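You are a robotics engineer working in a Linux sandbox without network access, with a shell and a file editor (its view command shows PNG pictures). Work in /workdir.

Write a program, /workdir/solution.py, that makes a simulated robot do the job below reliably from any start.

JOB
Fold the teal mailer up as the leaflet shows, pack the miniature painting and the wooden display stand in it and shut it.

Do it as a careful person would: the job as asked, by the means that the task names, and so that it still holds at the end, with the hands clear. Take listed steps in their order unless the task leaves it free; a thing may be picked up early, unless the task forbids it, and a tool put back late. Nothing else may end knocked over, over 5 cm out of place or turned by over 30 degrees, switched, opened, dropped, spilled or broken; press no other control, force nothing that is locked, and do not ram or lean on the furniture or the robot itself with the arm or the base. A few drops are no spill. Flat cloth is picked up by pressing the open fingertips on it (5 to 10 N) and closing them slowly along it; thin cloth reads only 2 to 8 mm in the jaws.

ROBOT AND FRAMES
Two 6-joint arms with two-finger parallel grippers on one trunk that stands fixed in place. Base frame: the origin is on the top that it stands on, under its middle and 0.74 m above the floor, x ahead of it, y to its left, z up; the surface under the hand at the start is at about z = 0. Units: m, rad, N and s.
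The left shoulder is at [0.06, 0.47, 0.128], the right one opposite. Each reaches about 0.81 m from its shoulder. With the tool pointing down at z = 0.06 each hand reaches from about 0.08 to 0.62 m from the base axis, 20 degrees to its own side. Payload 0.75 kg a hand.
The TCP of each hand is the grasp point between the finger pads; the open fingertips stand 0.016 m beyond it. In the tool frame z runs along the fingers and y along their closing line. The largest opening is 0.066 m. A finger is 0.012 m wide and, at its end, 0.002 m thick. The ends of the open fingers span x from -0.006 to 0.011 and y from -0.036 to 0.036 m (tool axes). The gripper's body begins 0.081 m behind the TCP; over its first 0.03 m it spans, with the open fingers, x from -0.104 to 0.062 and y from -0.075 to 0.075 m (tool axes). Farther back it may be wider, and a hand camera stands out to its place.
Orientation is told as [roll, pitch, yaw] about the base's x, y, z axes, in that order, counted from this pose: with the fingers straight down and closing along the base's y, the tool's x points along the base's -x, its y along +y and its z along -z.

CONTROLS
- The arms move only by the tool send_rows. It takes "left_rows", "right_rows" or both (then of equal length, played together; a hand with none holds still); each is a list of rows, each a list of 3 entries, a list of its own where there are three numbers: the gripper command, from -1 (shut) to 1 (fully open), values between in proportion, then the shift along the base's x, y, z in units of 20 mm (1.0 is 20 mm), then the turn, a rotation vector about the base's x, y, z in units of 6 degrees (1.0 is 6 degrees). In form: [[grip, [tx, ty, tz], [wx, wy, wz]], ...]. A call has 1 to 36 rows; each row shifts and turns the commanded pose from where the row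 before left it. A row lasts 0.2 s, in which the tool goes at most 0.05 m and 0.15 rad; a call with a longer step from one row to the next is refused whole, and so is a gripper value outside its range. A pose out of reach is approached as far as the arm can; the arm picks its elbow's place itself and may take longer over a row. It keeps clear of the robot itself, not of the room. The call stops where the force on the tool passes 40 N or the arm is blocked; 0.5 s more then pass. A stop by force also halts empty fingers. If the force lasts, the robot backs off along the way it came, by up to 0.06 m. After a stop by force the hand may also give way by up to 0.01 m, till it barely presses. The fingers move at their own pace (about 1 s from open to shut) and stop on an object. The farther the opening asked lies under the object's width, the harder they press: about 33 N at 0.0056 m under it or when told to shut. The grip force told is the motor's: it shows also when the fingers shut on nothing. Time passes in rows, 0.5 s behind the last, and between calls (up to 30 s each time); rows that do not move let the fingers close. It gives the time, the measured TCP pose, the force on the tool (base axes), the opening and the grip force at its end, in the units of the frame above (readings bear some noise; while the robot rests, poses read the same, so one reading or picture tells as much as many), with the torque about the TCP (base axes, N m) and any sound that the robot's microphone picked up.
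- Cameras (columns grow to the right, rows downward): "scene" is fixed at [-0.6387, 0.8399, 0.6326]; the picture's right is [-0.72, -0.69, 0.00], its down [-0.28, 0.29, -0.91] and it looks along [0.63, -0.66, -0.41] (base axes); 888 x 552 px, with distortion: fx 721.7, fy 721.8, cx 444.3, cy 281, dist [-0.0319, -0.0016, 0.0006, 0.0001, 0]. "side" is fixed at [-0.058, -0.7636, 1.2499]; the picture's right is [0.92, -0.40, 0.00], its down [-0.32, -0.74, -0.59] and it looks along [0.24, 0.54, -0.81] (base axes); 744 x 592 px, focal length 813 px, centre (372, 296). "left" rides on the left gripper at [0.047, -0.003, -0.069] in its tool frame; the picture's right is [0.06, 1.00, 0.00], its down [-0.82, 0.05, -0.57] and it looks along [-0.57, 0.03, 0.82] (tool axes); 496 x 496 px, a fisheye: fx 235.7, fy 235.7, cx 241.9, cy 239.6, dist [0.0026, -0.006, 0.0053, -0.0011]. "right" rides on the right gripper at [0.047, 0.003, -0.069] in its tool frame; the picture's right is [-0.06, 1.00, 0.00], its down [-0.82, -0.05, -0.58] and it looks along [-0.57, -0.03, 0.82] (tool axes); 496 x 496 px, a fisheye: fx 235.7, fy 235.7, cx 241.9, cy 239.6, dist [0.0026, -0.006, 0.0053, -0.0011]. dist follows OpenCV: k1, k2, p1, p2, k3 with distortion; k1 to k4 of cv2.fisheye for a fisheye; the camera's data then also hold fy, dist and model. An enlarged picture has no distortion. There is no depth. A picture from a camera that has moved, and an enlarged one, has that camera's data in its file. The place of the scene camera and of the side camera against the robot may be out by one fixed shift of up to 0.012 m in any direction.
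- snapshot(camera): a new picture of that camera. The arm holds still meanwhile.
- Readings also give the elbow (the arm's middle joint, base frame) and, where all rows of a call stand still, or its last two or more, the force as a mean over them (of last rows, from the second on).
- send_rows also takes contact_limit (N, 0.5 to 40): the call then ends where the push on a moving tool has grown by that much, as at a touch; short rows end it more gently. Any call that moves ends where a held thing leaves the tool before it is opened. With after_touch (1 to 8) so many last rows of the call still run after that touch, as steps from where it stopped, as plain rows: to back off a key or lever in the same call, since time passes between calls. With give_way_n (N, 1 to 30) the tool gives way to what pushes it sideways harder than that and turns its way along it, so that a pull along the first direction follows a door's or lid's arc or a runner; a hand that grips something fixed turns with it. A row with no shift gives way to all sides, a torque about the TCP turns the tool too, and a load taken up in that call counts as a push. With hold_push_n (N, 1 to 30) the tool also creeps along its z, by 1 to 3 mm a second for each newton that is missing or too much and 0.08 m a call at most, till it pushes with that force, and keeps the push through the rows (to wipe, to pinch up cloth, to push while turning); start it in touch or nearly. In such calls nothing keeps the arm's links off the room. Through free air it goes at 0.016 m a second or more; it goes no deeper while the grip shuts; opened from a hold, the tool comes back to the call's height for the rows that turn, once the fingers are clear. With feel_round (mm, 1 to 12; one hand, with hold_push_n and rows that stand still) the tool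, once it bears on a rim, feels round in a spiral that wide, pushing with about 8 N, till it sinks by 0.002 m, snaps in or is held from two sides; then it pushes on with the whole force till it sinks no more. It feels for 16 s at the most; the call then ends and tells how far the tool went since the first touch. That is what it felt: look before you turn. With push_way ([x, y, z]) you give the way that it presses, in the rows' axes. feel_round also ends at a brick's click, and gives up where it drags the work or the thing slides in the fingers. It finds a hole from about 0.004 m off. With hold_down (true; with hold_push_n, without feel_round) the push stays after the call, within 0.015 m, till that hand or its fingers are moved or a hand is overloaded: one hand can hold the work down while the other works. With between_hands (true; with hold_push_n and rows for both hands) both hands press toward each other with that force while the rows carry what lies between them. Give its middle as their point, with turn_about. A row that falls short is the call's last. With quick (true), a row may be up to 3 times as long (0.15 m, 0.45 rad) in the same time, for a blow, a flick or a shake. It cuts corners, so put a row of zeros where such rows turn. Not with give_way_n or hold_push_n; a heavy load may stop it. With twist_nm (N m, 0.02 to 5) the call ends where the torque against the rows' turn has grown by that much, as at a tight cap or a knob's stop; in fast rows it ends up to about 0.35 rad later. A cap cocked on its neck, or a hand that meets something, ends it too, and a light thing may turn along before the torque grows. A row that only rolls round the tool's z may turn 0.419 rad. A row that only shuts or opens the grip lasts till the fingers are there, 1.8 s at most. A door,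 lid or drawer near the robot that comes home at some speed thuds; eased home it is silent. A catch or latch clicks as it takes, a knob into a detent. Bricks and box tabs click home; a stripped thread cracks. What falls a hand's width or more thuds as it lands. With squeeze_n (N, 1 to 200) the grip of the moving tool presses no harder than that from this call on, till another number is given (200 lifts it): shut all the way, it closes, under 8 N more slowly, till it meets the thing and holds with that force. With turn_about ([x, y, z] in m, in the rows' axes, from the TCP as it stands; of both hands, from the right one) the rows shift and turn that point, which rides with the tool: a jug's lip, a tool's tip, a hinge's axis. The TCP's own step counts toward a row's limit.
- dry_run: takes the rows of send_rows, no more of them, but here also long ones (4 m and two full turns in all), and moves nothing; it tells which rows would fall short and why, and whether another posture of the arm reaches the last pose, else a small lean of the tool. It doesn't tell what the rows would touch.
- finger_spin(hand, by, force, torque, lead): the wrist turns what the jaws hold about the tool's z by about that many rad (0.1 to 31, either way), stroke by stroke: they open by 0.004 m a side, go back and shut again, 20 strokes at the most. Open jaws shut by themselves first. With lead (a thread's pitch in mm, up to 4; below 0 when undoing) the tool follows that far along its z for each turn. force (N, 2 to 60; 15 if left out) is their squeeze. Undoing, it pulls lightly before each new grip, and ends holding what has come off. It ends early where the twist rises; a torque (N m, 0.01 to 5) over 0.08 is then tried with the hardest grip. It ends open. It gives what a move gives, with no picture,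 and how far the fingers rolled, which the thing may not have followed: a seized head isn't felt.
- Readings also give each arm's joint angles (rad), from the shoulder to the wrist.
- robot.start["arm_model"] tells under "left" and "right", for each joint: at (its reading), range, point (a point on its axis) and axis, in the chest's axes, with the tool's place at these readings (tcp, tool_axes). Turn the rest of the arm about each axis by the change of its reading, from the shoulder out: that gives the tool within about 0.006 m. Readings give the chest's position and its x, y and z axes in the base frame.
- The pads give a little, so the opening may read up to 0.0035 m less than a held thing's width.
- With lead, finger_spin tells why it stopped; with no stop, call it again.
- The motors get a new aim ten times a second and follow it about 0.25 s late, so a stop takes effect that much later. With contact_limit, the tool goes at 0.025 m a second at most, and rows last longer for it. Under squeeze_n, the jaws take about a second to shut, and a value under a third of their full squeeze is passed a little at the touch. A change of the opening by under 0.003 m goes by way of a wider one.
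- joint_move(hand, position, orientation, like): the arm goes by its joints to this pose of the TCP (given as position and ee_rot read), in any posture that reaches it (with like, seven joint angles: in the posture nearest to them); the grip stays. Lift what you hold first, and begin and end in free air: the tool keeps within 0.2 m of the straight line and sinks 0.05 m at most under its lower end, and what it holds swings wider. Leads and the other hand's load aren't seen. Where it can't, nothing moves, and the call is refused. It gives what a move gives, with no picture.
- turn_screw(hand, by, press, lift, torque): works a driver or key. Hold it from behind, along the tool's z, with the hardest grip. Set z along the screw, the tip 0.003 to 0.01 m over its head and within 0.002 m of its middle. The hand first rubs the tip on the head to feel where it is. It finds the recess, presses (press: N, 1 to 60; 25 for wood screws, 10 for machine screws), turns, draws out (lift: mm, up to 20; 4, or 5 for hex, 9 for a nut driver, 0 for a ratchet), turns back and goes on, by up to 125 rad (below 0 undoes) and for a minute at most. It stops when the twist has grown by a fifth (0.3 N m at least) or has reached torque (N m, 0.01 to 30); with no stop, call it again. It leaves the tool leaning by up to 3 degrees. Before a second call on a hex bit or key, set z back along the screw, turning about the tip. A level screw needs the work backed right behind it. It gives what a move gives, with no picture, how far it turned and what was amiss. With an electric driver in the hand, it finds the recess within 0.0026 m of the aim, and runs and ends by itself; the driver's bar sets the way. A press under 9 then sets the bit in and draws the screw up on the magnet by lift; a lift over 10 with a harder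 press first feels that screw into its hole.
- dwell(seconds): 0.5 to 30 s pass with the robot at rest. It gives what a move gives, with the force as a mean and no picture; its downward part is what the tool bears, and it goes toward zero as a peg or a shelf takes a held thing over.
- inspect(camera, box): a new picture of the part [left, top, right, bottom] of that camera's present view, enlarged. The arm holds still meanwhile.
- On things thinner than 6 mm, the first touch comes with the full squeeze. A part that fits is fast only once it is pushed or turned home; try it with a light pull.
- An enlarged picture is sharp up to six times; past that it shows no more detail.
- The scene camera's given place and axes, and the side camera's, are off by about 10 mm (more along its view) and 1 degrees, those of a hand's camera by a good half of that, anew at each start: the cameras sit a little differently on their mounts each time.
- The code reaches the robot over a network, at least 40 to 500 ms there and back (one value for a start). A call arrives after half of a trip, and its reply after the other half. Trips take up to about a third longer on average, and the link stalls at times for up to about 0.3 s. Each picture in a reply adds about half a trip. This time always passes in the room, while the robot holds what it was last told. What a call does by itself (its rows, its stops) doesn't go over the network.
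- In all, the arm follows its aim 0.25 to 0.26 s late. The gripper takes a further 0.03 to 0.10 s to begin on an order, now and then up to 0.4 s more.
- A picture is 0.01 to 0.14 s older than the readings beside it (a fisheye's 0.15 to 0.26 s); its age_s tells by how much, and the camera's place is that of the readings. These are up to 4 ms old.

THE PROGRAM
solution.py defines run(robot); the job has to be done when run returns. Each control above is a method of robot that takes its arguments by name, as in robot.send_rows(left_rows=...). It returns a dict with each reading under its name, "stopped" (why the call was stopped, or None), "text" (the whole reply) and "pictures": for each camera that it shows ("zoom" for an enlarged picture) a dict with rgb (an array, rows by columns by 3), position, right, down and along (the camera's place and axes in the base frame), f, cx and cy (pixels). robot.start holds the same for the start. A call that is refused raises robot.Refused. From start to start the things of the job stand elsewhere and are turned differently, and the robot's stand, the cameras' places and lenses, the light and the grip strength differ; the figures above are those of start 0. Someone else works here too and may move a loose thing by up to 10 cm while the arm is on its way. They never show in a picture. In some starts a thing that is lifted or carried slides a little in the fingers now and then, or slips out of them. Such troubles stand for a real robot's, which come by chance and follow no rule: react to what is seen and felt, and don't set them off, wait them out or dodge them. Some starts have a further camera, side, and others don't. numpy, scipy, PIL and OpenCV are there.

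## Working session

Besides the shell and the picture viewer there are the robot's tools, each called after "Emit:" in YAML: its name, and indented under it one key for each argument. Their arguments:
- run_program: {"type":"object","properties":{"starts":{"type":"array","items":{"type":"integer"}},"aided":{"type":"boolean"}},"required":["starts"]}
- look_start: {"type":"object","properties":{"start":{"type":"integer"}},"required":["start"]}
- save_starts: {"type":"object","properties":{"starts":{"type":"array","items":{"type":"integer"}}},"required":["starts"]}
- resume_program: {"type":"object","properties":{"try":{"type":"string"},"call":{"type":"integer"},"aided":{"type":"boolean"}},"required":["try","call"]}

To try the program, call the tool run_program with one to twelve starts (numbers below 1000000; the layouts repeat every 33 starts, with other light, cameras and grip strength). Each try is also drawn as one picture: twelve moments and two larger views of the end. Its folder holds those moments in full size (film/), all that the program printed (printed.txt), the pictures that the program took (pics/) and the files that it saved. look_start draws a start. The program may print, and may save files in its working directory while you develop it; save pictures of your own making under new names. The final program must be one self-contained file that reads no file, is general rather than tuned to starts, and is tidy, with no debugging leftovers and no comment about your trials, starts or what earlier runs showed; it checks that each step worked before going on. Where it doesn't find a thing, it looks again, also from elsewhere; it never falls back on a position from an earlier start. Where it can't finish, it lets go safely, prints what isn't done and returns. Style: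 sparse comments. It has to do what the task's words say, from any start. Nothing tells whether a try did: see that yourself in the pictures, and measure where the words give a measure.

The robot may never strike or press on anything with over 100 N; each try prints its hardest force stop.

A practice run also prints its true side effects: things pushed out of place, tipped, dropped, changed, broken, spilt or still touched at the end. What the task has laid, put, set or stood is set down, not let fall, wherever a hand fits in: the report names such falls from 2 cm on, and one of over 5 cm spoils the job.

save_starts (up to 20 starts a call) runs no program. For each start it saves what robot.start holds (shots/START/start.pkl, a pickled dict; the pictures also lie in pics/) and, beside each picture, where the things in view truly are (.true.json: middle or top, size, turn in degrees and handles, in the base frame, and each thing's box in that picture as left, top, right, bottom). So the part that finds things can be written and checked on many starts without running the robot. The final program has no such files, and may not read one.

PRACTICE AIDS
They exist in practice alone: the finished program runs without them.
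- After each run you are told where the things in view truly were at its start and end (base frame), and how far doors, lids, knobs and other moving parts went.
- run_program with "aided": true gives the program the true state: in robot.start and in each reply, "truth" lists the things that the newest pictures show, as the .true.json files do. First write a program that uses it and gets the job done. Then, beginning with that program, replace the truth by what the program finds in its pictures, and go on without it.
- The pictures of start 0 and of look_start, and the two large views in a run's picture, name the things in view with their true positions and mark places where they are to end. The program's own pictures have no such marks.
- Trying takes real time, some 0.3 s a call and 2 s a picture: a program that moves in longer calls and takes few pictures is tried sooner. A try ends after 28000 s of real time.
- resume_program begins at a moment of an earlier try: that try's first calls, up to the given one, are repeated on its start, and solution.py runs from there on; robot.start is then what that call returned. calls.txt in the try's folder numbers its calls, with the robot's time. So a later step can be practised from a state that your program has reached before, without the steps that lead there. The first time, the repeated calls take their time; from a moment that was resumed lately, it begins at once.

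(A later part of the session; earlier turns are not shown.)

```bash
cd /workdir && cp solution.py clean_096.py && grep -n -B3 -A4 "lid is caught" runs/095_start355/log.txt | cut -c1-300; sed -n 440,456p runs/095_start355/calls.txt | cut -c1-220
```

```text
54-447 R[46 9 193] e[1 -1 2] F[5 6 4] w54.4 Lid=6 T=78 M=237,13,2,-1,t0 
55-448 R[10 7 147] e[24 -3 14] F[7 8 3] w56.1 B=91 Lid=17 T=114 
56-449 R[15 7 149] e[4 0 2] F[2 4 -3] w54.5 Lid=15 T=117 
57:Backing off: the lid is caught.
58-450 snapshot Lid=9 T=125 M=234,12,2,-2,t0
59-451 snapshot T=114
60-   at 452 F=88 B=91 Lid=9 T=114 lfe=90 lbe=90 lo=90 lt=94 li=85 lw=88 rfe=90 rbe=90 ro=90 rt=94 ri=86 rw=90 M=234,12,2,-2,t0 {'F': 87.9, 'B': 91.2, 'Lid': 9.4, 'T': 113.8, 'lfe': 89.6, 'lbe': 89.6, 'lo': 89.6, 'lt': 94.4, 'li': 85.0, 'lw': 88.4, 'rfe': 89.6, 'rbe': 89.6, 'ro': 89.6, 'rt': 93.6, '
61-453 L[-1 99 74] e[0 -5 8] F[-1 -1 9] w21.8 Lid=6 T=109 lw=90 M=232,11,3,-3,t1 stopped in row 2 (right hand): the held thing left the tool; the commanded 
440 911.1 s send_rows
441 912.4 s send_rows
442 914.0 s send_rows
443 914.8 s send_rows
444 915.6 s send_rows
445 918.1 s send_rows
446 919.4 s send_rows
447 921.4 s send_rows
448 925.1 s send_rows
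449 926.6 s send_rows
450 926.7 s snapshot
451 926.9 s snapshot
452 927.1 s snapshot
453 928.0 s send_rows
454 928.9 s send_rows
455 930.5 s send_rows
456 932.0 s send_rows
```

Emit:
run_program:
  starts: [1040,1041,1042,1043,1044,1045,1046,1047,1048,1049,1050,1051]

```text
start 1040: the program ran to its end; ended at 949 s after 438 calls; force stops 0; side effects: none; picture: runs/096_start1040/film.png
truly, at the start (base frame, m): teal mailer middle [0.182, 0.095, 0.002], turned -63.0 degrees; miniature painting middle [0.249, 0.407, 0.008], turned -82.0 degrees; teal mailer inside top [0.185, 0.097, 0.003], turned -63.0 degrees; wooden display stand middle [0.095, -0.293, 0.008], turned -87.0 degrees; teal mailer right outer wall middle [0.245, -0.03, 0.002], turned to 0.0 degrees (shut 90.0, open 0.0); teal mailer right back ear middle [0.329, 0.019, 0.002], turned to 0.0 degrees (shut 90.0, open 0.0); teal mailer right wall top middle [0.261, -0.061, 0.002], turned to 0.0 degrees (shut 90.0, open 0.0); teal mailer right inner wall middle [0.276, -0.091, 0.002], turned to 0.0 degrees (shut 90.0, open 0.0); teal mailer right front ear middle [0.156, -0.069, 0.002], turned to -0.0 degrees (shut 90.0, open 0.0); teal mailer back wall middle [0.269, 0.14, 0.002], turned to -0.0 degrees (shut 90.0, open 0.0); teal mailer right lid wing middle [0.411, 0.076, 0.002], turned to 0.0 degrees (shut 90.0, open 0.0); teal mailer front wall middle [0.095, 0.051, 0.002], turned to 0.0 degrees (shut 90.0, open 0.0); teal mailer lid middle [0.355, 0.183, 0.002], turned to -0.0 degrees (shut 90.0, open 0.0); orange colour block middle [0.338, -0.24, 0.008], turned -7.0 degrees; teal mailer left lid wing middle [0.302, 0.291, 0.002], turned to 0.0 degrees (shut 90.0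, open 0.0); teal mailer tuck flap middle [0.438, 0.225, 0.002], turned to -0.0 degrees (shut 90.0, open 0.0)
truly, at the end (base frame, m): teal mailer middle [0.24, 0.033, 0.002], turned -92.0 degrees; miniature painting middle [0.24, 0.069, 0.011], turned -2.0 degrees; teal mailer inside top [0.244, 0.033, 0.003], turned -92.0 degrees; wooden display stand middle [0.241, -0.001, 0.011], turned -1.0 degrees; teal mailer left wall top middle [0.243, 0.138, 0.064], turned to 94.9 degrees (shut 90.0, open 0.0); teal mailer left front ear middle [0.205, 0.139, 0.033], turned to 89.6 degrees (shut 90.0, open 0.0); teal mailer left outer wall middle [0.243, 0.142, 0.033], turned to 89.6 degrees (shut 90.0, open 0.0); teal mailer left lid wing middle [0.246, 0.13, 0.039], turned to 89.2 degrees (shut 90.0, open 0.0); teal mailer left inner wall middle [0.243, 0.134, 0.033], turned to 84.4 degrees (shut 90.0, open 0.0); teal mailer right wall top middle [0.238, -0.072, 0.064], turned to 93.8 degrees (shut 90.0, open 0.0); teal mailer left back ear middle [0.281, 0.137, 0.033], turned to 89.6 degrees (shut 90.0, open 0.0); teal mailer right front ear middle [0.2, -0.071, 0.033], turned to 89.6 degrees (shut 90.0, open 0.0); teal mailer right outer wall middle [0.237, -0.075, 0.033], turned to 89.6 degrees (shut 90.0, open 0.0); teal mailer lid middle [0.244, 0.033, 0.062], turned to 94.1 degrees (shut 90.0, open 0.0); teal mailer right lid wing middle [0.241, -0.064, 0.039], turned to 89.0 degrees (shut 90.0, open 0.0); teal mailer right inner wall middle [0.238, -0.068, 0.033], turned to 85.5 degrees (shut 90.0, open 0.0)
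truly, parts that move: teal mailer right outer wall turns from 90 (shut) to 0 (open) degrees: 0 at the start, 0 to 90.4 on the way, 89.6 at the end; teal mailer right back ear turns from 90 (shut) to 0 (open) degrees: 0 at the start, 0 to 141.4 on the way, 89.6 at the end; teal mailer right wall top turns from 90 (shut) to 0 (open) degrees: 0 at the start, -0.1 to 99.6 on the way, 93.8 at the end; teal mailer right inner wall turns from 90 (shut) to 0 (open) degrees: 0 at the start, -0.1 to 98.6 on the way, 85.5 at the end; teal mailer right front ear turns from 90 (shut) to 0 (open) degrees: -0 at the start, -49.2 to 141.7 on the way, 89.6 at the end; teal mailer back wall turns from 90 (shut) to 0 (open) degrees: -0 at the start, -0.1 to 91.2 on the way, 87.2 at the end; teal mailer right lid wing turns from 90 (shut) to 0 (open) degrees: 0 at the start, 0 to 157.7 on the way, 89 at the end; teal mailer front wall turns from 90 (shut) to 0 (open) degrees: 0 at the start, -0.5 to 152 on the way, 87.6 at the end
The mailer is folded up, packed and shut.

start 1041: the program ran to its end; ended at 997 s after 472 calls; force stops 0; side effects: none; picture: runs/096_start1041/film.png
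truly, at the start (base frame, m): teal mailer middle [0.197, 0.084, 0.002], turned -84.0 degrees; miniature painting middle [0.463, 0.335, 0.008], turned -74.0 degrees; teal mailer inside top [0.201, 0.085, 0.003], turned -84.0 degrees; wooden display stand middle [0.215, -0.269, 0.008], turned -29.0 degrees; teal mailer right back ear middle [0.306, -0.04, 0.002], turned to 0.0 degrees (shut 90.0, open 0.0); teal mailer right outer wall middle [0.211, -0.055, 0.002], turned to 0.0 degrees (shut 90.0, open 0.0); teal mailer right wall top middle [0.214, -0.09, 0.002], turned to 0.0 degrees (shut 90.0, open 0.0); teal mailer right inner wall middle [0.218, -0.124, 0.002], turned to 0.0 degrees (shut 90.0, open 0.0); teal mailer right lid wing middle [0.404, -0.016, 0.002], turned to 0.0 degrees (shut 90.0, open 0.0); teal mailer back wall middle [0.294, 0.094, 0.002], turned to -0.0 degrees (shut 90.0, open 0.0); teal mailer right front ear middle [0.114, -0.06, 0.002], turned to -0.0 degrees (shut 90.0, open 0.0); orange colour block middle [0.338, -0.24, 0.008], turned -7.0 degrees; teal mailer lid middle [0.39, 0.104, 0.002], turned to -0.0 degrees (shut 90.0, open 0.0); teal mailer left back ear middle [0.279, 0.228, 0.002], turned to 0.0 degrees (shut 90.0, open 0.0); teal mailer front wall middle [0.099, 0.074, 0.002], turned to 0.0 degrees (shut 90.0, open 0.0); teal mailer left lid wing middle [0.379, 0.224, 0.002], turned to 0.0 degrees (shut 90.0, open 0.0)
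truly, at the end (base frame, m): teal mailer middle [0.238, 0.031, 0.002], turned -93.0 degrees; miniature painting middle [0.24, 0.065, 0.011], turned -2.0 degrees; teal mailer inside top [0.242, 0.03, 0.003], turned -93.0 degrees; wooden display stand middle [0.235, -0.005, 0.011], turned 177.0 degrees; teal mailer left wall top middle [0.244, 0.136, 0.064], turned to 95.0 degrees (shut 90.0, open 0.0); teal mailer left front ear middle [0.206, 0.138, 0.033], turned to 89.6 degrees (shut 90.0, open 0.0); teal mailer left outer wall middle [0.244, 0.139, 0.033], turned to 89.6 degrees (shut 90.0, open 0.0); teal mailer left lid wing middle [0.246, 0.128, 0.039], turned to 88.9 degrees (shut 90.0, open 0.0); teal mailer left inner wall middle [0.244, 0.132, 0.033], turned to 84.5 degrees (shut 90.0, open 0.0); teal mailer right wall top middle [0.232, -0.074, 0.064], turned to 91.6 degrees (shut 90.0, open 0.0); teal mailer left back ear middle [0.281, 0.133, 0.033], turned to 89.6 degrees (shut 90.0, open 0.0); teal mailer right front ear middle [0.193, -0.072, 0.033], turned to 89.6 degrees (shut 90.0, open 0.0); teal mailer right outer wall middle [0.231, -0.078, 0.033], turned to 89.6 degrees (shut 90.0, open 0.0); teal mailer right lid wing middle [0.235, -0.067, 0.039], turned to 89.0 degrees (shut 90.0, open 0.0); teal mailer right inner wall middle [0.232, -0.071, 0.033], turned to 87.7 degrees (shut 90.0, open 0.0); teal mailer lid middle [0.241, 0.03, 0.062], turned to 93.5 degrees (shut 90.0, open 0.0)
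truly, parts that move: teal mailer right back ear turns from 90 (shut) to 0 (open) degrees: 0 at the start, 0 to 139.8 on the way, 89.6 at the end; teal mailer right outer wall turns from 90 (shut) to 0 (open) degrees: 0 at the start, 0 to 90.4 on the way, 89.6 at the end; teal mailer right wall top turns from 90 (shut) to 0 (open) degrees: 0 at the start, 0 to 99.5 on the way, 91.6 at the end; teal mailer right inner wall turns from 90 (shut) to 0 (open) degrees: 0 at the start, 0 to 107.7 on the way, 87.7 at the end; teal mailer right lid wing turns from 90 (shut) to 0 (open) degrees: 0 at the start, -0.6 to 155.1 on the way, 89 at the end; teal mailer back wall turns from 90 (shut) to 0 (open) degrees: -0 at the start, -0.1 to 90.7 on the way, 87.4 at the end; teal mailer right front ear turns from 90 (shut) to 0 (open) degrees: -0 at the start, -38.7 to 136.8 on the way, 89.6 at the end; teal mailer lid turns from 90 (shut) to 0 (open) degrees: -0 at the start, -0.9 to 93.6 on the way, 93.5 at the end
The mailer is folded up, packed and shut.

start 1042: the program ran to its end; ended at 952 s after 426 calls; force stops 0; side effects: none; picture: runs/096_start1042/film.png
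truly, at the start (base frame, m): teal mailer middle [0.14, 0.033, 0.002], turned -83.0 degrees; miniature painting middle [0.317, 0.462, 0.008], turned -65.0 degrees; teal mailer inside top [0.144, 0.034, 0.003], turned -83.0 degrees; wooden display stand middle [0.065, -0.286, 0.008], turned -4.0 degrees; teal mailer back wall middle [0.238, 0.045, 0.002], turned to -0.0 degrees (shut 90.0, open 0.0); teal mailer lid middle [0.333, 0.057, 0.002], turned to -0.0 degrees (shut 90.0, open 0.0); teal mailer right lid wing middle [0.35, -0.062, 0.002], turned to 0.0 degrees (shut 90.0, open 0.0); teal mailer right back ear middle [0.253, -0.089, 0.002], turned to 0.0 degrees (shut 90.0, open 0.0); teal mailer tuck flap middle [0.425, 0.069, 0.002], turned to -0.0 degrees (shut 90.0, open 0.0); teal mailer right outer wall middle [0.158, -0.106, 0.002], turned to 0.0 degrees (shut 90.0, open 0.0); teal mailer left lid wing middle [0.32, 0.177, 0.002], turned to 0.0 degrees (shut 90.0, open 0.0); teal mailer left back ear middle [0.22, 0.179, 0.002], turned to 0.0 degrees (shut 90.0, open 0.0); teal mailer right wall top middle [0.162, -0.14, 0.002], turned to 0.0 degrees (shut 90.0, open 0.0); teal mailer right inner wall middle [0.166, -0.174, 0.002], turned to 0.0 degrees (shut 90.0, open 0.0); teal mailer left outer wall middle [0.123, 0.172, 0.002], turned to 0.0 degrees (shut 90.0, open 0.0); blue colour block middle [0.488, 0.22, 0.008], turned -177.0 degrees
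truly, at the end (base frame, m): teal mailer middle [0.234, 0.04, 0.002], turned -90.0 degrees; miniature painting middle [0.233, 0.076, 0.011], turned 0.0 degrees; teal mailer inside top [0.238, 0.04, 0.003], turned -90.0 degrees; wooden display stand middle [0.234, 0.005, 0.011], turned 180.0 degrees; teal mailer left wall top middle [0.235, 0.145, 0.064], turned to 94.9 degrees (shut 90.0, open 0.0); teal mailer left front ear middle [0.196, 0.145, 0.033], turned to 89.6 degrees (shut 90.0, open 0.0); teal mailer left outer wall middle [0.235, 0.149, 0.033], turned to 89.6 degrees (shut 90.0, open 0.0); teal mailer left lid wing middle [0.238, 0.137, 0.039], turned to 89.5 degrees (shut 90.0, open 0.0); teal mailer left inner wall middle [0.235, 0.142, 0.033], turned to 85.1 degrees (shut 90.0, open 0.0); teal mailer left back ear middle [0.272, 0.145, 0.033], turned to 89.6 degrees (shut 90.0, open 0.0); teal mailer right wall top middle [0.234, -0.065, 0.064], turned to 93.8 degrees (shut 90.0, open 0.0); orange colour block middle [0.288, -0.24, 0.008], turned -7.0 degrees; teal mailer lid middle [0.238, 0.04, 0.062], turned to 94.1 degrees (shut 90.0, open 0.0); teal mailer right front ear middle [0.196, -0.065, 0.033], turned to 89.6 degrees (shut 90.0, open 0.0); teal mailer right outer wall middle [0.234, -0.068, 0.033], turned to 89.6 degrees (shut 90.0, open 0.0); teal mailer right lid wing middle [0.237, -0.057, 0.039], turned to 90.1 degrees (shut 90.0, open 0.0)
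truly, parts that move: teal mailer back wall turns from 90 (shut) to 0 (open) degrees: -0 at the start, -0.1 to 90.4 on the way, 87.1 at the end; teal mailer lid turns from 90 (shut) to 0 (open) degrees: -0 at the start, -2.3 to 94.2 on the way, 94.1 at the end; teal mailer right lid wing turns from 90 (shut) to 0 (open) degrees: 0 at the start, -1.3 to 155.6 on the way, 90.1 at the end; teal mailer right back ear turns from 90 (shut) to 0 (open) degrees: 0 at the start, -0.1 to 141.3 on the way, 89.6 at the end; teal mailer tuck flap turns from 90 (shut) to 0 (open) degrees: -0 at the start, -0 to 106.6 on the way, 85.1 at the end; teal mailer right outer wall turns from 90 (shut) to 0 (open) degrees: 0 at the start, 0 to 90.4 on the way, 89.6 at the end; teal mailer left lid wing turns from 90 (shut) to 0 (open) degrees: 0 at the start, 0 to 158.6 on the way, 89.5 at the end; teal mailer left back ear turns from 90 (shut) to 0 (open) degrees: 0 at the start, 0 to 138.5 on the way, 89.6 at the end
The mailer is folded up, packed and shut.

start 1043: the program ran to its end; ended at 1032 s after 482 calls; force stops 0; side effects: none; picture: runs/096_start1043/film.png
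truly, at the start (base frame, m): teal mailer middle [0.17, -0.038, 0.002], turned -74.0 degrees; miniature painting middle [0.236, 0.222, 0.008], turned -22.0 degrees; teal mailer inside top [0.174, -0.037, 0.003], turned -74.0 degrees; wooden display stand middle [0.076, -0.289, 0.008], turned -6.0 degrees; teal mailer lid middle [0.357, 0.017, 0.002], turned to -0.0 degrees (shut 90.0, open 0.0); teal mailer left lid wing middle [0.324, 0.133, 0.002], turned to 0.0 degrees (shut 90.0, open 0.0); teal mailer tuck flap middle [0.446, 0.043, 0.002], turned to -0.0 degrees (shut 90.0, open 0.0); teal mailer back wall middle [0.264, -0.01, 0.002], turned to -0.0 degrees (shut 90.0, open 0.0); teal mailer left back ear middle [0.225, 0.119, 0.002], turned to 0.0 degrees (shut 90.0, open 0.0); teal mailer right lid wing middle [0.392, -0.099, 0.002], turned to 0.0 degrees (shut 90.0, open 0.0); blue colour block middle [0.538, 0.12, 0.008], turned -177.0 degrees; teal mailer right back ear middle [0.301, -0.14, 0.002], turned to 0.0 degrees (shut 90.0, open 0.0); teal mailer right inner wall middle [0.229, -0.239, 0.002], turned to 0.0 degrees (shut 90.0, open 0.0); teal mailer right wall top middle [0.219, -0.206, 0.002], turned to 0.0 degrees (shut 90.0, open 0.0); teal mailer left outer wall middle [0.131, 0.096, 0.002], turned to 0.0 degrees (shut 90.0, open 0.0); teal mailer right outer wall middle [0.209, -0.172, 0.002], turned to 0.0 degrees (shut 90.0, open 0.0)
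truly, at the end (base frame, m): teal mailer middle [0.245, 0.018, 0.002], turned -95.0 degrees; miniature painting middle [0.245, 0.055, 0.011], turned -5.0 degrees; teal mailer inside top [0.249, 0.018, 0.003], turned -95.0 degrees; wooden display stand middle [0.241, -0.018, 0.011], turned 175.0 degrees; teal mailer left wall top middle [0.254, 0.123, 0.064], turned to 94.9 degrees (shut 90.0, open 0.0); teal mailer right wall top middle [0.237, -0.087, 0.064], turned to 93.6 degrees (shut 90.0, open 0.0); teal mailer left front ear middle [0.216, 0.126, 0.033], turned to 89.6 degrees (shut 90.0, open 0.0); teal mailer left lid wing middle [0.253, 0.115, 0.039], turned to 88.7 degrees (shut 90.0, open 0.0); teal mailer left outer wall middle [0.254, 0.126, 0.033], turned to 89.6 degrees (shut 90.0, open 0.0); teal mailer left inner wall middle [0.254, 0.119, 0.033], turned to 84.8 degrees (shut 90.0, open 0.0); teal mailer right front ear middle [0.198, -0.083, 0.033], turned to 89.6 degrees (shut 90.0, open 0.0); teal mailer right outer wall middle [0.236, -0.09, 0.033], turned to 89.6 degrees (shut 90.0, open 0.0); teal mailer left back ear middle [0.29, 0.12, 0.031], turned to 89.6 degrees (shut 90.0, open 0.0); teal mailer right lid wing middle [0.237, -0.079, 0.039], turned to 89.1 degrees (shut 90.0, open 0.0); teal mailer right inner wall middle [0.237, -0.083, 0.033], turned to 85.7 degrees (shut 90.0, open 0.0); teal mailer right back ear middle [0.272, -0.09, 0.031], turned to 89.6 degrees (shut 90.0, open 0.0)
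truly, parts that move: teal mailer lid turns from 90 (shut) to 0 (open) degrees: -0 at the start, -1.6 to 90.8 on the way, 90.8 at the end; teal mailer left lid wing turns from 90 (shut) to 0 (open) degrees: 0 at the start, 0 to 153.6 on the way, 88.7 at the end; teal mailer tuck flap turns from 90 (shut) to 0 (open) degrees: -0 at the start, -0 to 125.1 on the way, 88.7 at the end; teal mailer back wall turns from 90 (shut) to 0 (open) degrees: -0 at the start, -0.1 to 125.1 on the way, 91.2 at the end; teal mailer left back ear turns from 90 (shut) to 0 (open) degrees: 0 at the start, 0 to 135.4 on the way, 89.6 at the end; teal mailer right lid wing turns from 90 (shut) to 0 (open) degrees: 0 at the start, 0 to 154.9 on the way, 89.1 at the end; teal mailer right back ear turns from 90 (shut) to 0 (open) degrees: 0 at the start, 0 to 139.8 on the way, 89.6 at the end; teal mailer right inner wall turns from 90 (shut) to 0 (open) degrees: 0 at the start, 0 to 109.5 on the way, 85.7 at the end
Backing off: the lid is caught.
The mailer is folded up, packed and shut.

start 1044: the program ran to its end; ended at 886 s after 462 calls; force stops 0; side effects: none; picture: runs/096_start1044/film.png
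truly, at the start (base frame, m): teal mailer middle [0.165, 0.068, 0.002], turned -67.0 degrees; miniature painting middle [0.392, 0.443, 0.008], turned -167.0 degrees; teal mailer inside top [0.169, 0.07, 0.003], turned -67.0 degrees; wooden display stand middle [0.051, -0.308, 0.008], turned 8.0 degrees; teal mailer right back ear middle [0.307, -0.018, 0.002], turned to 0.0 degrees (shut 90.0, open 0.0); teal mailer right lid wing middle [0.393, 0.034, 0.002], turned to 0.0 degrees (shut 90.0, open 0.0); teal mailer right wall top middle [0.234, -0.093, 0.002], turned to 0.0 degrees (shut 90.0, open 0.0); teal mailer right outer wall middle [0.22, -0.061, 0.002], turned to 0.0 degrees (shut 90.0, open 0.0); teal mailer right inner wall middle [0.247, -0.124, 0.002], turned to 0.0 degrees (shut 90.0, open 0.0); teal mailer back wall middle [0.255, 0.107, 0.002], turned to -0.0 degrees (shut 90.0, open 0.0); teal mailer lid middle [0.344, 0.144, 0.002], turned to -0.0 degrees (shut 90.0, open 0.0); orange colour block middle [0.338, -0.24, 0.008], turned -7.0 degrees; teal mailer tuck flap middle [0.429, 0.181, 0.002], turned to -0.0 degrees (shut 90.0, open 0.0); teal mailer right front ear middle [0.129, -0.094, 0.002], turned to -0.0 degrees (shut 90.0, open 0.0); teal mailer left lid wing middle [0.298, 0.256, 0.002], turned to 0.0 degrees (shut 90.0, open 0.0); teal mailer front wall middle [0.075, 0.03, 0.002], turned to 0.0 degrees (shut 90.0, open 0.0)
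truly, at the end (base frame, m): teal mailer middle [0.244, 0.052, 0.002], turned -88.0 degrees; miniature painting middle [0.244, 0.087, 0.011], turned 3.0 degrees; teal mailer inside top [0.248, 0.052, 0.003], turned -88.0 degrees; wooden display stand middle [0.246, 0.015, 0.011], turned 1.0 degrees; teal mailer left wall top middle [0.241, 0.157, 0.064], turned to 94.9 degrees (shut 90.0, open 0.0); teal mailer left front ear middle [0.203, 0.156, 0.033], turned to 89.6 degrees (shut 90.0, open 0.0); teal mailer left lid wing middle [0.243, 0.149, 0.039], turned to 90.2 degrees (shut 90.0, open 0.0); teal mailer left outer wall middle [0.241, 0.161, 0.033], turned to 89.6 degrees (shut 90.0, open 0.0); teal mailer left inner wall middle [0.241, 0.154, 0.033], turned to 85.2 degrees (shut 90.0, open 0.0); teal mailer left back ear middle [0.278, 0.158, 0.032], turned to 89.6 degrees (shut 90.0, open 0.0); teal mailer right wall top middle [0.247, -0.053, 0.064], turned to 94.3 degrees (shut 90.0, open 0.0); teal mailer lid middle [0.246, 0.052, 0.062], turned to 93.1 degrees (shut 90.0, open 0.0); orange colour block middle [0.338, -0.24, 0.008], turned -7.0 degrees; teal mailer right front ear middle [0.209, -0.054, 0.033], turned to 89.6 degrees (shut 90.0, open 0.0); teal mailer front wall middle [0.176, 0.05, 0.033], turned to 87.5 degrees (shut 90.0, open 0.0); teal mailer tuck flap middle [0.181, 0.051, 0.032], turned to 86.3 degrees (shut 90.0, open 0.0)
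truly, parts that move: teal mailer right back ear turns from 90 (shut) to 0 (open) degrees: 0 at the start, 0 to 139.9 on the way, 89.6 at the end; teal mailer right lid wing turns from 90 (shut) to 0 (open) degrees: 0 at the start, -1.1 to 153.4 on the way, 89.1 at the end; teal mailer right wall top turns from 90 (shut) to 0 (open) degrees: 0 at the start, 0 to 99.5 on the way, 94.3 at the end; teal mailer right outer wall turns from 90 (shut) to 0 (open) degrees: 0 at the start, 0 to 90.4 on the way, 89.6 at the end; teal mailer right inner wall turns from 90 (shut) to 0 (open) degrees: 0 at the start, 0 to 109.6 on the way, 84.7 at the end; teal mailer back wall turns from 90 (shut) to 0 (open) degrees: -0 at the start, -0.1 to 91.9 on the way, 87.6 at the end; teal mailer lid turns from 90 (shut) to 0 (open) degrees: -0 at the start, -0.5 to 93.2 on the way, 93.1 at the end; teal mailer tuck flap turns from 90 (shut) to 0 (open) degrees: -0 at the start, -0 to 117.2 on the way, 86.3 at the end
The mailer is folded up, packed and shut.

start 1045: the program ran to its end; ended at 966 s after 456 calls; force stops 0; side effects: none; picture: runs/096_start1045/film.png
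truly, at the start (base frame, m): teal mailer middle [0.147, -0.036, 0.002], turned -95.0 degrees; miniature painting middle [0.334, 0.332, 0.008], turned -100.0 degrees; teal mailer inside top [0.151, -0.037, 0.003], turned -95.0 degrees; wooden display stand middle [0.272, -0.412, 0.008], turned 119.0 degrees; teal mailer left lid wing middle [0.352, 0.067, 0.002], turned to 0.0 degrees (shut 90.0, open 0.0); teal mailer left back ear middle [0.254, 0.09, 0.002], turned to 0.0 degrees (shut 90.0, open 0.0); teal mailer lid middle [0.34, -0.053, 0.002], turned to -0.0 degrees (shut 90.0, open 0.0); teal mailer right lid wing middle [0.332, -0.173, 0.002], turned to 0.0 degrees (shut 90.0, open 0.0); teal mailer back wall middle [0.244, -0.045, 0.002], turned to -0.0 degrees (shut 90.0, open 0.0); teal mailer tuck flap middle [0.433, -0.061, 0.002], turned to -0.0 degrees (shut 90.0, open 0.0); teal mailer right back ear middle [0.232, -0.179, 0.002], turned to 0.0 degrees (shut 90.0, open 0.0); orange colour block middle [0.338, -0.29, 0.008], turned -7.0 degrees; teal mailer left outer wall middle [0.158, 0.103, 0.002], turned to 0.0 degrees (shut 90.0, open 0.0); teal mailer left wall top middle [0.161, 0.138, 0.002], turned to 0.0 degrees (shut 90.0, open 0.0); teal mailer left inner wall middle [0.164, 0.172, 0.002], turned to 0.0 degrees (shut 90.0, open 0.0); blue colour block middle [0.538, 0.17, 0.008], turned -177.0 degrees
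truly, at the end (base frame, m): teal mailer middle [0.232, 0.007, 0.002], turned -93.0 degrees; miniature painting middle [0.238, 0.042, 0.011], turned -3.0 degrees; teal mailer inside top [0.236, 0.006, 0.003], turned -93.0 degrees; wooden display stand middle [0.23, -0.03, 0.011], turned -6.0 degrees; teal mailer left wall top middle [0.238, 0.112, 0.064], turned to 95.0 degrees (shut 90.0, open 0.0); teal mailer right wall top middle [0.226, -0.099, 0.064], turned to 93.9 degrees (shut 90.0, open 0.0); teal mailer left front ear middle [0.2, 0.114, 0.033], turned to 89.6 degrees (shut 90.0, open 0.0); teal mailer right front ear middle [0.189, -0.096, 0.033], turned to 89.6 degrees (shut 90.0, open 0.0); teal mailer left outer wall middle [0.238, 0.115, 0.033], turned to 89.6 degrees (shut 90.0, open 0.0); teal mailer left lid wing middle [0.24, 0.103, 0.039], turned to 89.3 degrees (shut 90.0, open 0.0); teal mailer right outer wall middle [0.226, -0.102, 0.033], turned to 89.6 degrees (shut 90.0, open 0.0); teal mailer left inner wall middle [0.238, 0.108, 0.033], turned to 84.4 degrees (shut 90.0, open 0.0); teal mailer right lid wing middle [0.23, -0.091, 0.039], turned to 89.0 degrees (shut 90.0, open 0.0); teal mailer right inner wall middle [0.227, -0.095, 0.033], turned to 85.4 degrees (shut 90.0, open 0.0); teal mailer left back ear middle [0.275, 0.109, 0.033], turned to 89.6 degrees (shut 90.0, open 0.0); orange colour block middle [0.338, -0.29, 0.008], turned -7.0 degrees
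truly, parts that move: teal mailer left lid wing turns from 90 (shut) to 0 (open) degrees: 0 at the start, 0 to 156.4 on the way, 89.3 at the end; teal mailer left back ear turns from 90 (shut) to 0 (open) degrees: 0 at the start, 0 to 137.8 on the way, 89.6 at the end; teal mailer lid turns from 90 (shut) to 0 (open) degrees: -0 at the start, -2.3 to 93.8 on the way, 93.7 at the end; teal mailer right lid wing turns from 90 (shut) to 0 (open) degrees: 0 at the start, 0 to 156.7 on the way, 89 at the end; teal mailer back wall turns from 90 (shut) to 0 (open) degrees: -0 at the start, -0.1 to 132.6 on the way, 87.7 at the end; teal mailer tuck flap turns from 90 (shut) to 0 (open) degrees: -0 at the start, -0 to 116.8 on the way, 85.6 at the end; teal mailer right back ear turns from 90 (shut) to 0 (open) degrees: 0 at the start, -0.2 to 139.6 on the way, 89.6 at the end; teal mailer left outer wall turns from 90 (shut) to 0 (open) degrees: 0 at the start, 0 to 90.4 on the way, 89.6 at the end
Backing off: the fingers missed the display stand.
The mailer is folded up, packed and shut.

start 1046: the program ran to its end; ended at 887 s after 441 calls; force stops 0; side effects: none; picture: runs/096_start1046/film.png
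truly, at the start (base frame, m): teal mailer middle [0.217, 0.042, 0.002], turned -84.0 degrees; miniature painting middle [0.35, 0.441, 0.008], turned 47.0 degrees; teal mailer inside top [0.221, 0.042, 0.003], turned -84.0 degrees; wooden display stand middle [0.066, -0.298, 0.008], turned -8.0 degrees; teal mailer right back ear middle [0.326, -0.083, 0.002], turned to 0.0 degrees (shut 90.0, open 0.0); teal mailer right lid wing middle [0.423, -0.059, 0.002], turned to 0.0 degrees (shut 90.0, open 0.0); teal mailer right outer wall middle [0.23, -0.098, 0.002], turned to 0.0 degrees (shut 90.0, open 0.0); teal mailer right wall top middle [0.233, -0.132, 0.002], turned to 0.0 degrees (shut 90.0, open 0.0); teal mailer back wall middle [0.314, 0.051, 0.002], turned to -0.0 degrees (shut 90.0, open 0.0); teal mailer right inner wall middle [0.237, -0.166, 0.002], turned to 0.0 degrees (shut 90.0, open 0.0); orange colour block middle [0.338, -0.24, 0.008], turned -7.0 degrees; teal mailer lid middle [0.41, 0.06, 0.002], turned to -0.0 degrees (shut 90.0, open 0.0); teal mailer left back ear middle [0.3, 0.185, 0.002], turned to 0.0 degrees (shut 90.0, open 0.0); teal mailer left lid wing middle [0.4, 0.181, 0.002], turned to 0.0 degrees (shut 90.0, open 0.0); teal mailer left inner wall middle [0.197, 0.25, 0.002], turned to 0.0 degrees (shut 90.0, open 0.0); teal mailer left wall top middle [0.2, 0.216, 0.002], turned to 0.0 degrees (shut 90.0, open 0.0)
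truly, at the end (base frame, m): teal mailer middle [0.228, 0.037, 0.002], turned -90.0 degrees; miniature painting middle [0.226, 0.073, 0.011], turned -178.0 degrees; teal mailer inside top [0.232, 0.038, 0.003], turned -90.0 degrees; wooden display stand middle [0.227, 0.003, 0.011], turned -179.0 degrees; teal mailer left wall top middle [0.227, 0.143, 0.064], turned to 94.9 degrees (shut 90.0, open 0.0); teal mailer left front ear middle [0.189, 0.142, 0.033], turned to 89.6 degrees (shut 90.0, open 0.0); teal mailer left lid wing middle [0.227, 0.135, 0.039], turned to 89.9 degrees (shut 90.0, open 0.0); teal mailer left outer wall middle [0.227, 0.146, 0.033], turned to 89.6 degrees (shut 90.0, open 0.0); teal mailer left inner wall middle [0.227, 0.139, 0.033], turned to 85.3 degrees (shut 90.0, open 0.0); teal mailer left back ear middle [0.263, 0.143, 0.032], turned to 89.6 degrees (shut 90.0, open 0.0); teal mailer right wall top middle [0.228, -0.068, 0.064], turned to 93.8 degrees (shut 90.0, open 0.0); teal mailer right front ear middle [0.19, -0.068, 0.033], turned to 89.6 degrees (shut 90.0, open 0.0); teal mailer lid middle [0.229, 0.037, 0.062], turned to 91.7 degrees (shut 90.0, open 0.0); teal mailer right outer wall middle [0.228, -0.071, 0.033], turned to 89.6 degrees (shut 90.0, open 0.0); teal mailer right inner wall middle [0.228, -0.064, 0.033], turned to 85.5 degrees (shut 90.0, open 0.0); orange colour block middle [0.338, -0.24, 0.008], turned -7.0 degrees
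truly, parts that move: teal mailer right back ear turns from 90 (shut) to 0 (open) degrees: 0 at the start, 0 to 142.3 on the way, 89.6 at the end; teal mailer right lid wing turns from 90 (shut) to 0 (open) degrees: 0 at the start, 0 to 156.8 on the way, 89 at the end; teal mailer right outer wall turns from 90 (shut) to 0 (open) degrees: 0 at the start, 0 to 90.4 on the way, 89.6 at the end; teal mailer right wall top turns from 90 (shut) to 0 (open) degrees: 0 at the start, 0 to 99.5 on the way, 93.8 at the end; teal mailer back wall turns from 90 (shut) to 0 (open) degrees: -0 at the start, -0.1 to 90.8 on the way, 89.2 at the end; teal mailer right inner wall turns from 90 (shut) to 0 (open) degrees: 0 at the start, 0 to 109.4 on the way, 85.5 at the end; teal mailer lid turns from 90 (shut) to 0 (open) degrees: -0 at the start, -1 to 91.8 on the way, 91.7 at the end; teal mailer left back ear turns from 90 (shut) to 0 (open) degrees: 0 at the start, 0 to 139.3 on the way, 89.6 at the end
The mailer is folded up, packed and shut.

start 1047: the program ran to its end; ended at 915 s after 450 calls; force stops 0; side effects: none; picture: runs/096_start1047/film.png
truly, at the start (base frame, m): teal mailer middle [0.18, 0.083, 0.002], turned -90.0 degrees; miniature painting middle [0.328, 0.316, 0.008], turned -105.0 degrees; teal mailer inside top [0.184, 0.083, 0.003], turned -90.0 degrees; wooden display stand middle [0.226, -0.346, 0.008], turned 154.0 degrees; teal mailer right lid wing middle [0.376, -0.038, 0.002], turned to 0.0 degrees (shut 90.0, open 0.0); teal mailer right back ear middle [0.277, -0.052, 0.002], turned to 0.0 degrees (shut 90.0, open 0.0); teal mailer lid middle [0.375, 0.083, 0.002], turned to -0.0 degrees (shut 90.0, open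 0.0); teal mailer back wall middle [0.278, 0.083, 0.002], turned to -0.0 degrees (shut 90.0, open 0.0); teal mailer right outer wall middle [0.18, -0.057, 0.002], turned to 0.0 degrees (shut 90.0, open 0.0); teal mailer right wall top middle [0.18, -0.092, 0.002], turned to 0.0 degrees (shut 90.0, open 0.0); orange colour block middle [0.338, -0.24, 0.008], turned -7.0 degrees; teal mailer tuck flap middle [0.467, 0.083, 0.002], turned to -0.0 degrees (shut 90.0, open 0.0); teal mailer right inner wall middle [0.18, -0.127, 0.002], turned to 0.0 degrees (shut 90.0, open 0.0); teal mailer left back ear middle [0.277, 0.218, 0.002], turned to 0.0 degrees (shut 90.0, open 0.0); teal mailer left lid wing middle [0.376, 0.203, 0.002], turned to 0.0 degrees (shut 90.0, open 0.0); teal mailer left outer wall middle [0.18, 0.223, 0.002], turned to 0.0 degrees (shut 90.0, open 0.0)
truly, at the end (base frame, m): teal mailer middle [0.243, 0.043, 0.002], turned -92.0 degrees; miniature painting middle [0.244, 0.078, 0.011], turned -1.0 degrees; teal mailer inside top [0.247, 0.043, 0.003], turned -92.0 degrees; wooden display stand middle [0.241, 0.007, 0.011], turned -2.0 degrees; teal mailer left wall top middle [0.246, 0.148, 0.064], turned to 94.1 degrees (shut 90.0, open 0.0); teal mailer left front ear middle [0.207, 0.149, 0.033], turned to 89.6 degrees (shut 90.0, open 0.0); teal mailer left outer wall middle [0.246, 0.151, 0.033], turned to 89.6 degrees (shut 90.0, open 0.0); teal mailer left lid wing middle [0.249, 0.14, 0.039], turned to 89.7 degrees (shut 90.0, open 0.0); teal mailer left inner wall middle [0.246, 0.144, 0.033], turned to 85.2 degrees (shut 90.0, open 0.0); teal mailer left back ear middle [0.283, 0.147, 0.033], turned to 89.6 degrees (shut 90.0,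 open 0.0); teal mailer right wall top middle [0.239, -0.062, 0.064], turned to 91.6 degrees (shut 90.0, open 0.0); teal mailer lid middle [0.246, 0.043, 0.062], turned to 94.0 degrees (shut 90.0, open 0.0); teal mailer right front ear middle [0.201, -0.061, 0.033], turned to 89.6 degrees (shut 90.0, open 0.0); teal mailer right outer wall middle [0.239, -0.066, 0.033], turned to 89.5 degrees (shut 90.0, open 0.0); teal mailer front wall middle [0.174, 0.045, 0.033], turned to 86.8 degrees (shut 90.0, open 0.0); orange colour block middle [0.338, -0.24, 0.008], turned -7.0 degrees
truly, parts that move: teal mailer right lid wing turns from 90 (shut) to 0 (open) degrees: 0 at the start, -0.2 to 157.4 on the way, 89.6 at the end; teal mailer right back ear turns from 90 (shut) to 0 (open) degrees: 0 at the start, 0 to 142.3 on the way, 89.6 at the end; teal mailer lid turns from 90 (shut) to 0 (open) degrees: -0 at the start, -1.6 to 94 on the way, 94 at the end; teal mailer back wall turns from 90 (shut) to 0 (open) degrees: -0 at the start, -0.1 to 90.5 on the way, 88 at the end; teal mailer right outer wall turns from 90 (shut) to 0 (open) degrees: 0 at the start, 0 to 90.4 on the way, 89.5 at the end; teal mailer right wall top turns from 90 (shut) to 0 (open) degrees: 0 at the start, 0 to 98.9 on the way, 91.6 at the end; teal mailer tuck flap turns from 90 (shut) to 0 (open) degrees: -0 at the start, -0 to 113.1 on the way, 85.2 at the end; teal mailer right inner wall turns from 90 (shut) to 0 (open) degrees: 0 at the start, 0 to 109.2 on the way, 87.7 at the end
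The mailer is folded up, packed and shut.

start 1048: the program ran to its end; ended at 863 s after 462 calls; force stops 0; side effects: none; picture: runs/096_start1048/film.png
truly, at the start (base frame, m): teal mailer middle [0.205, -0.034, 0.002], turned -92.0 degrees; miniature painting middle [0.392, 0.305, 0.008], turned 82.0 degrees; teal mailer inside top [0.209, -0.034, 0.003], turned -92.0 degrees; wooden display stand middle [0.037, -0.244, 0.008], turned -3.0 degrees; teal mailer left lid wing middle [0.404, 0.081, 0.002], turned to 0.0 degrees (shut 90.0, open 0.0); teal mailer left back ear middle [0.305, 0.098, 0.002], turned to 0.0 degrees (shut 90.0, open 0.0); teal mailer right back ear middle [0.298, -0.172, 0.002], turned to 0.0 degrees (shut 90.0, open 0.0); teal mailer right lid wing middle [0.398, -0.16, 0.002], turned to 0.0 degrees (shut 90.0, open 0.0); teal mailer right outer wall middle [0.201, -0.174, 0.002], turned to 0.0 degrees (shut 90.0, open 0.0); blue colour block middle [0.538, 0.12, 0.008], turned -177.0 degrees; teal mailer left inner wall middle [0.211, 0.175, 0.002], turned to 0.0 degrees (shut 90.0, open 0.0); teal mailer right wall top middle [0.2, -0.209, 0.002], turned to 0.0 degrees (shut 90.0, open 0.0); teal mailer left wall top middle [0.21, 0.141, 0.002], turned to 0.0 degrees (shut 90.0, open 0.0); teal mailer right inner wall middle [0.199, -0.243, 0.002], turned to 0.0 degrees (shut 90.0, open 0.0); teal mailer left outer wall middle [0.209, 0.106, 0.002], turned to 0.0 degrees (shut 90.0, open 0.0); orange colour block middle [0.338, -0.34, 0.008], turned -7.0 degrees
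truly, at the end (base frame, m): teal mailer middle [0.251, 0.01, 0.002], turned -93.0 degrees; miniature painting middle [0.253, 0.044, 0.011], turned 177.0 degrees; teal mailer inside top [0.255, 0.01, 0.003], turned -93.0 degrees; wooden display stand middle [0.25, -0.024, 0.011], turned 177.0 degrees; teal mailer left wall top middle [0.257, 0.116, 0.064], turned to 92.7 degrees (shut 90.0, open 0.0); teal mailer right wall top middle [0.245, -0.095, 0.064], turned to 93.5 degrees (shut 90.0, open 0.0); teal mailer left front ear middle [0.219, 0.117, 0.033], turned to 89.6 degrees (shut 90.0, open 0.0); teal mailer left outer wall middle [0.257, 0.119, 0.033], turned to 89.6 degrees (shut 90.0, open 0.0); teal mailer left lid wing middle [0.258, 0.107, 0.039], turned to 90.0 degrees (shut 90.0, open 0.0); teal mailer right front ear middle [0.207, -0.092, 0.033], turned to 89.6 degrees (shut 90.0, open 0.0); teal mailer left inner wall middle [0.257, 0.112, 0.033], turned to 86.6 degrees (shut 90.0, open 0.0); teal mailer right outer wall middle [0.245, -0.098, 0.033], turned to 89.6 degrees (shut 90.0, open 0.0); teal mailer right lid wing middle [0.248, -0.087, 0.039], turned to 89.1 degrees (shut 90.0, open 0.0); teal mailer right inner wall middle [0.245, -0.091, 0.033], turned to 85.9 degrees (shut 90.0, open 0.0); teal mailer left back ear middle [0.294, 0.113, 0.032], turned to 89.6 degrees (shut 90.0, open 0.0); teal mailer right back ear middle [0.282, -0.097, 0.032], turned to 89.6 degrees (shut 90.0, open 0.0)
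truly, parts that move: teal mailer left lid wing turns from 90 (shut) to 0 (open) degrees: 0 at the start, 0 to 155.4 on the way, 90 at the end; teal mailer left back ear turns from 90 (shut) to 0 (open) degrees: 0 at the start, 0 to 140.5 on the way, 89.6 at the end; teal mailer right back ear turns from 90 (shut) to 0 (open) degrees: 0 at the start, 0 to 141.1 on the way, 89.6 at the end; teal mailer right lid wing turns from 90 (shut) to 0 (open) degrees: 0 at the start, -0.1 to 151.4 on the way, 89.1 at the end; teal mailer right outer wall turns from 90 (shut) to 0 (open) degrees: 0 at the start, 0 to 90.4 on the way, 89.6 at the end; teal mailer left inner wall turns from 90 (shut) to 0 (open) degrees: 0 at the start, 0 to 108.8 on the way, 86.6 at the end; teal mailer right wall top turns from 90 (shut) to 0 (open) degrees: 0 at the start, 0 to 99.5 on the way, 93.5 at the end; teal mailer left wall top turns from 90 (shut) to 0 (open) degrees: 0 at the start, 0 to 98.2 on the way, 92.7 at the end
Backing off: a hand was stopped on its way.
The mailer is folded up, packed and shut.

start 1049: the program ran to its end; ended at 1180 s after 478 calls; force stops 0; side effects: none; picture: runs/096_start1049/film.png
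truly, at the start (base frame, m): teal mailer middle [0.173, 0.031, 0.002], turned -70.0 degrees; miniature painting middle [0.384, 0.384, 0.008], turned 161.0 degrees; teal mailer inside top [0.177, 0.032, 0.003], turned -70.0 degrees; wooden display stand middle [0.164, -0.338, 0.008], turned 178.0 degrees; teal mailer right back ear middle [0.31, -0.064, 0.002], turned to 0.0 degrees (shut 90.0, open 0.0); teal mailer right lid wing middle [0.398, -0.017, 0.002], turned to 0.0 degrees (shut 90.0, open 0.0); teal mailer right wall top middle [0.232, -0.134, 0.002], turned to 0.0 degrees (shut 90.0, open 0.0); teal mailer right inner wall middle [0.244, -0.166, 0.002], turned to 0.0 degrees (shut 90.0, open 0.0); teal mailer right outer wall middle [0.22, -0.101, 0.002], turned to 0.0 degrees (shut 90.0, open 0.0); orange colour block middle [0.338, -0.24, 0.008], turned -7.0 degrees; teal mailer left lid wing middle [0.318, 0.21, 0.002], turned to 0.0 degrees (shut 90.0, open 0.0); teal mailer back wall middle [0.266, 0.064, 0.002], turned to -0.0 degrees (shut 90.0, open 0.0); teal mailer lid middle [0.357, 0.096, 0.002], turned to -0.0 degrees (shut 90.0, open 0.0); teal mailer left back ear middle [0.219, 0.19, 0.002], turned to 0.0 degrees (shut 90.0, open 0.0); leaflet middle [0.519, -0.285, 0.133], turned -93.0 degrees; teal mailer tuck flap middle [0.444, 0.127, 0.002], turned to -0.0 degrees (shut 90.0, open 0.0)
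truly, at the end (base frame, m): teal mailer middle [0.24, 0.056, 0.002], turned -91.0 degrees; miniature painting middle [0.238, 0.09, 0.011], turned -179.0 degrees; teal mailer inside top [0.244, 0.056, 0.003], turned -91.0 degrees; wooden display stand middle [0.237, 0.021, 0.011], turned -2.0 degrees; teal mailer left wall top middle [0.241, 0.162, 0.064], turned to 94.8 degrees (shut 90.0, open 0.0); teal mailer left front ear middle [0.203, 0.162, 0.033], turned to 89.6 degrees (shut 90.0, open 0.0); teal mailer left lid wing middle [0.244, 0.154, 0.039], turned to 89.5 degrees (shut 90.0, open 0.0); teal mailer left outer wall middle [0.241, 0.165, 0.033], turned to 89.6 degrees (shut 90.0, open 0.0); teal mailer left inner wall middle [0.24, 0.158, 0.033], turned to 84.9 degrees (shut 90.0, open 0.0); teal mailer left back ear middle [0.278, 0.161, 0.033], turned to 89.6 degrees (shut 90.0, open 0.0); teal mailer lid middle [0.243, 0.056, 0.062], turned to 94.1 degrees (shut 90.0, open 0.0); teal mailer right wall top middle [0.239, -0.049, 0.064], turned to 91.3 degrees (shut 90.0, open 0.0); teal mailer front wall middle [0.172, 0.057, 0.033], turned to 87.5 degrees (shut 90.0, open 0.0); teal mailer tuck flap middle [0.177, 0.057, 0.032], turned to 85.1 degrees (shut 90.0, open 0.0); orange colour block middle [0.338, -0.24, 0.008], turned -7.0 degrees; teal mailer right front ear middle [0.201, -0.048, 0.033], turned to 89.6 degrees (shut 90.0, open 0.0)
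truly, parts that move: teal mailer right back ear turns from 90 (shut) to 0 (open) degrees: 0 at the start, 0 to 143.3 on the way, 89.6 at the end; teal mailer right lid wing turns from 90 (shut) to 0 (open) degrees: 0 at the start, -1.4 to 158.1 on the way, 90.6 at the end; teal mailer right wall top turns from 90 (shut) to 0 (open) degrees: 0 at the start, 0 to 99.7 on the way, 91.3 at the end; teal mailer right inner wall turns from 90 (shut) to 0 (open) degrees: 0 at the start, 0 to 108.5 on the way, 88 at the end; teal mailer right outer wall turns from 90 (shut) to 0 (open) degrees: 0 at the start, 0 to 90.4 on the way, 89.5 at the end; teal mailer left lid wing turns from 90 (shut) to 0 (open) degrees: 0 at the start, 0 to 157.9 on the way, 89.5 at the end; teal mailer back wall turns from 90 (shut) to 0 (open) degrees: -0 at the start, -0.1 to 92 on the way, 87.9 at the end; teal mailer lid turns from 90 (shut) to 0 (open) degrees: -0 at the start, -1.7 to 94.1 on the way, 94.1 at the end
The mailer is folded up, packed and shut.

start 1050: the program ran to its end; ended at 868 s after 459 calls; force stops 0; side effects: none; picture: runs/096_start1050/film.png
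truly, at the start (base frame, m): teal mailer middle [0.177, -0.009, 0.002], turned -64.0 degrees; miniature painting middle [0.294, 0.324, 0.008], turned 155.0 degrees; teal mailer inside top [0.181, -0.007, 0.003], turned -64.0 degrees; wooden display stand middle [0.036, -0.248, 0.008], turned -177.0 degrees; teal mailer right back ear middle [0.323, -0.089, 0.002], turned to 0.0 degrees (shut 90.0, open 0.0); teal mailer right outer wall middle [0.238, -0.135, 0.002], turned to 0.0 degrees (shut 90.0, open 0.0); teal mailer right wall top middle [0.253, -0.167, 0.002], turned to 0.0 degrees (shut 90.0, open 0.0); teal mailer back wall middle [0.266, 0.033, 0.002], turned to -0.0 degrees (shut 90.0, open 0.0); teal mailer left lid wing middle [0.302, 0.185, 0.002], turned to 0.0 degrees (shut 90.0, open 0.0); teal mailer right inner wall middle [0.268, -0.198, 0.002], turned to 0.0 degrees (shut 90.0, open 0.0); teal mailer right lid wing middle [0.406, -0.033, 0.002], turned to 0.0 degrees (shut 90.0, open 0.0); teal mailer lid middle [0.353, 0.075, 0.002], turned to -0.0 degrees (shut 90.0, open 0.0); teal mailer left back ear middle [0.206, 0.154, 0.002], turned to 0.0 degrees (shut 90.0, open 0.0); teal mailer right front ear middle [0.149, -0.173, 0.002], turned to -0.0 degrees (shut 90.0, open 0.0); teal mailer tuck flap middle [0.436, 0.116, 0.002], turned to -0.0 degrees (shut 90.0, open 0.0); teal mailer front wall middle [0.089, -0.052, 0.002], turned to 0.0 degrees (shut 90.0, open 0.0)
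truly, at the end (base frame, m): teal mailer middle [0.243, 0.016, 0.002], turned -92.0 degrees; miniature painting middle [0.244, 0.052, 0.011], turned 178.0 degrees; teal mailer inside top [0.247, 0.016, 0.003], turned -92.0 degrees; wooden display stand middle [0.242, -0.019, 0.011], turned 177.0 degrees; teal mailer left wall top middle [0.247, 0.121, 0.064], turned to 94.9 degrees (shut 90.0, open 0.0); teal mailer left front ear middle [0.209, 0.123, 0.033], turned to 89.6 degrees (shut 90.0, open 0.0); teal mailer right wall top middle [0.239, -0.089, 0.064], turned to 91.1 degrees (shut 90.0, open 0.0); teal mailer left outer wall middle [0.247, 0.125, 0.033], turned to 89.6 degrees (shut 90.0, open 0.0); teal mailer left lid wing middle [0.246, 0.113, 0.039], turned to 90.4 degrees (shut 90.0, open 0.0); teal mailer left inner wall middle [0.247, 0.118, 0.033], turned to 84.5 degrees (shut 90.0, open 0.0); teal mailer left back ear middle [0.283, 0.12, 0.031], turned to 89.6 degrees (shut 90.0, open 0.0); teal mailer right front ear middle [0.201, -0.087, 0.033], turned to 89.6 degrees (shut 90.0, open 0.0); teal mailer right outer wall middle [0.239, -0.092, 0.033], turned to 89.6 degrees (shut 90.0, open 0.0); teal mailer right lid wing middle [0.239, -0.081, 0.039], turned to 90.1 degrees (shut 90.0, open 0.0); teal mailer right inner wall middle [0.239, -0.085, 0.033], turned to 88.2 degrees (shut 90.0, open 0.0); teal mailer right back ear middle [0.275, -0.09, 0.031], turned to 89.6 degrees (shut 90.0, open 0.0)
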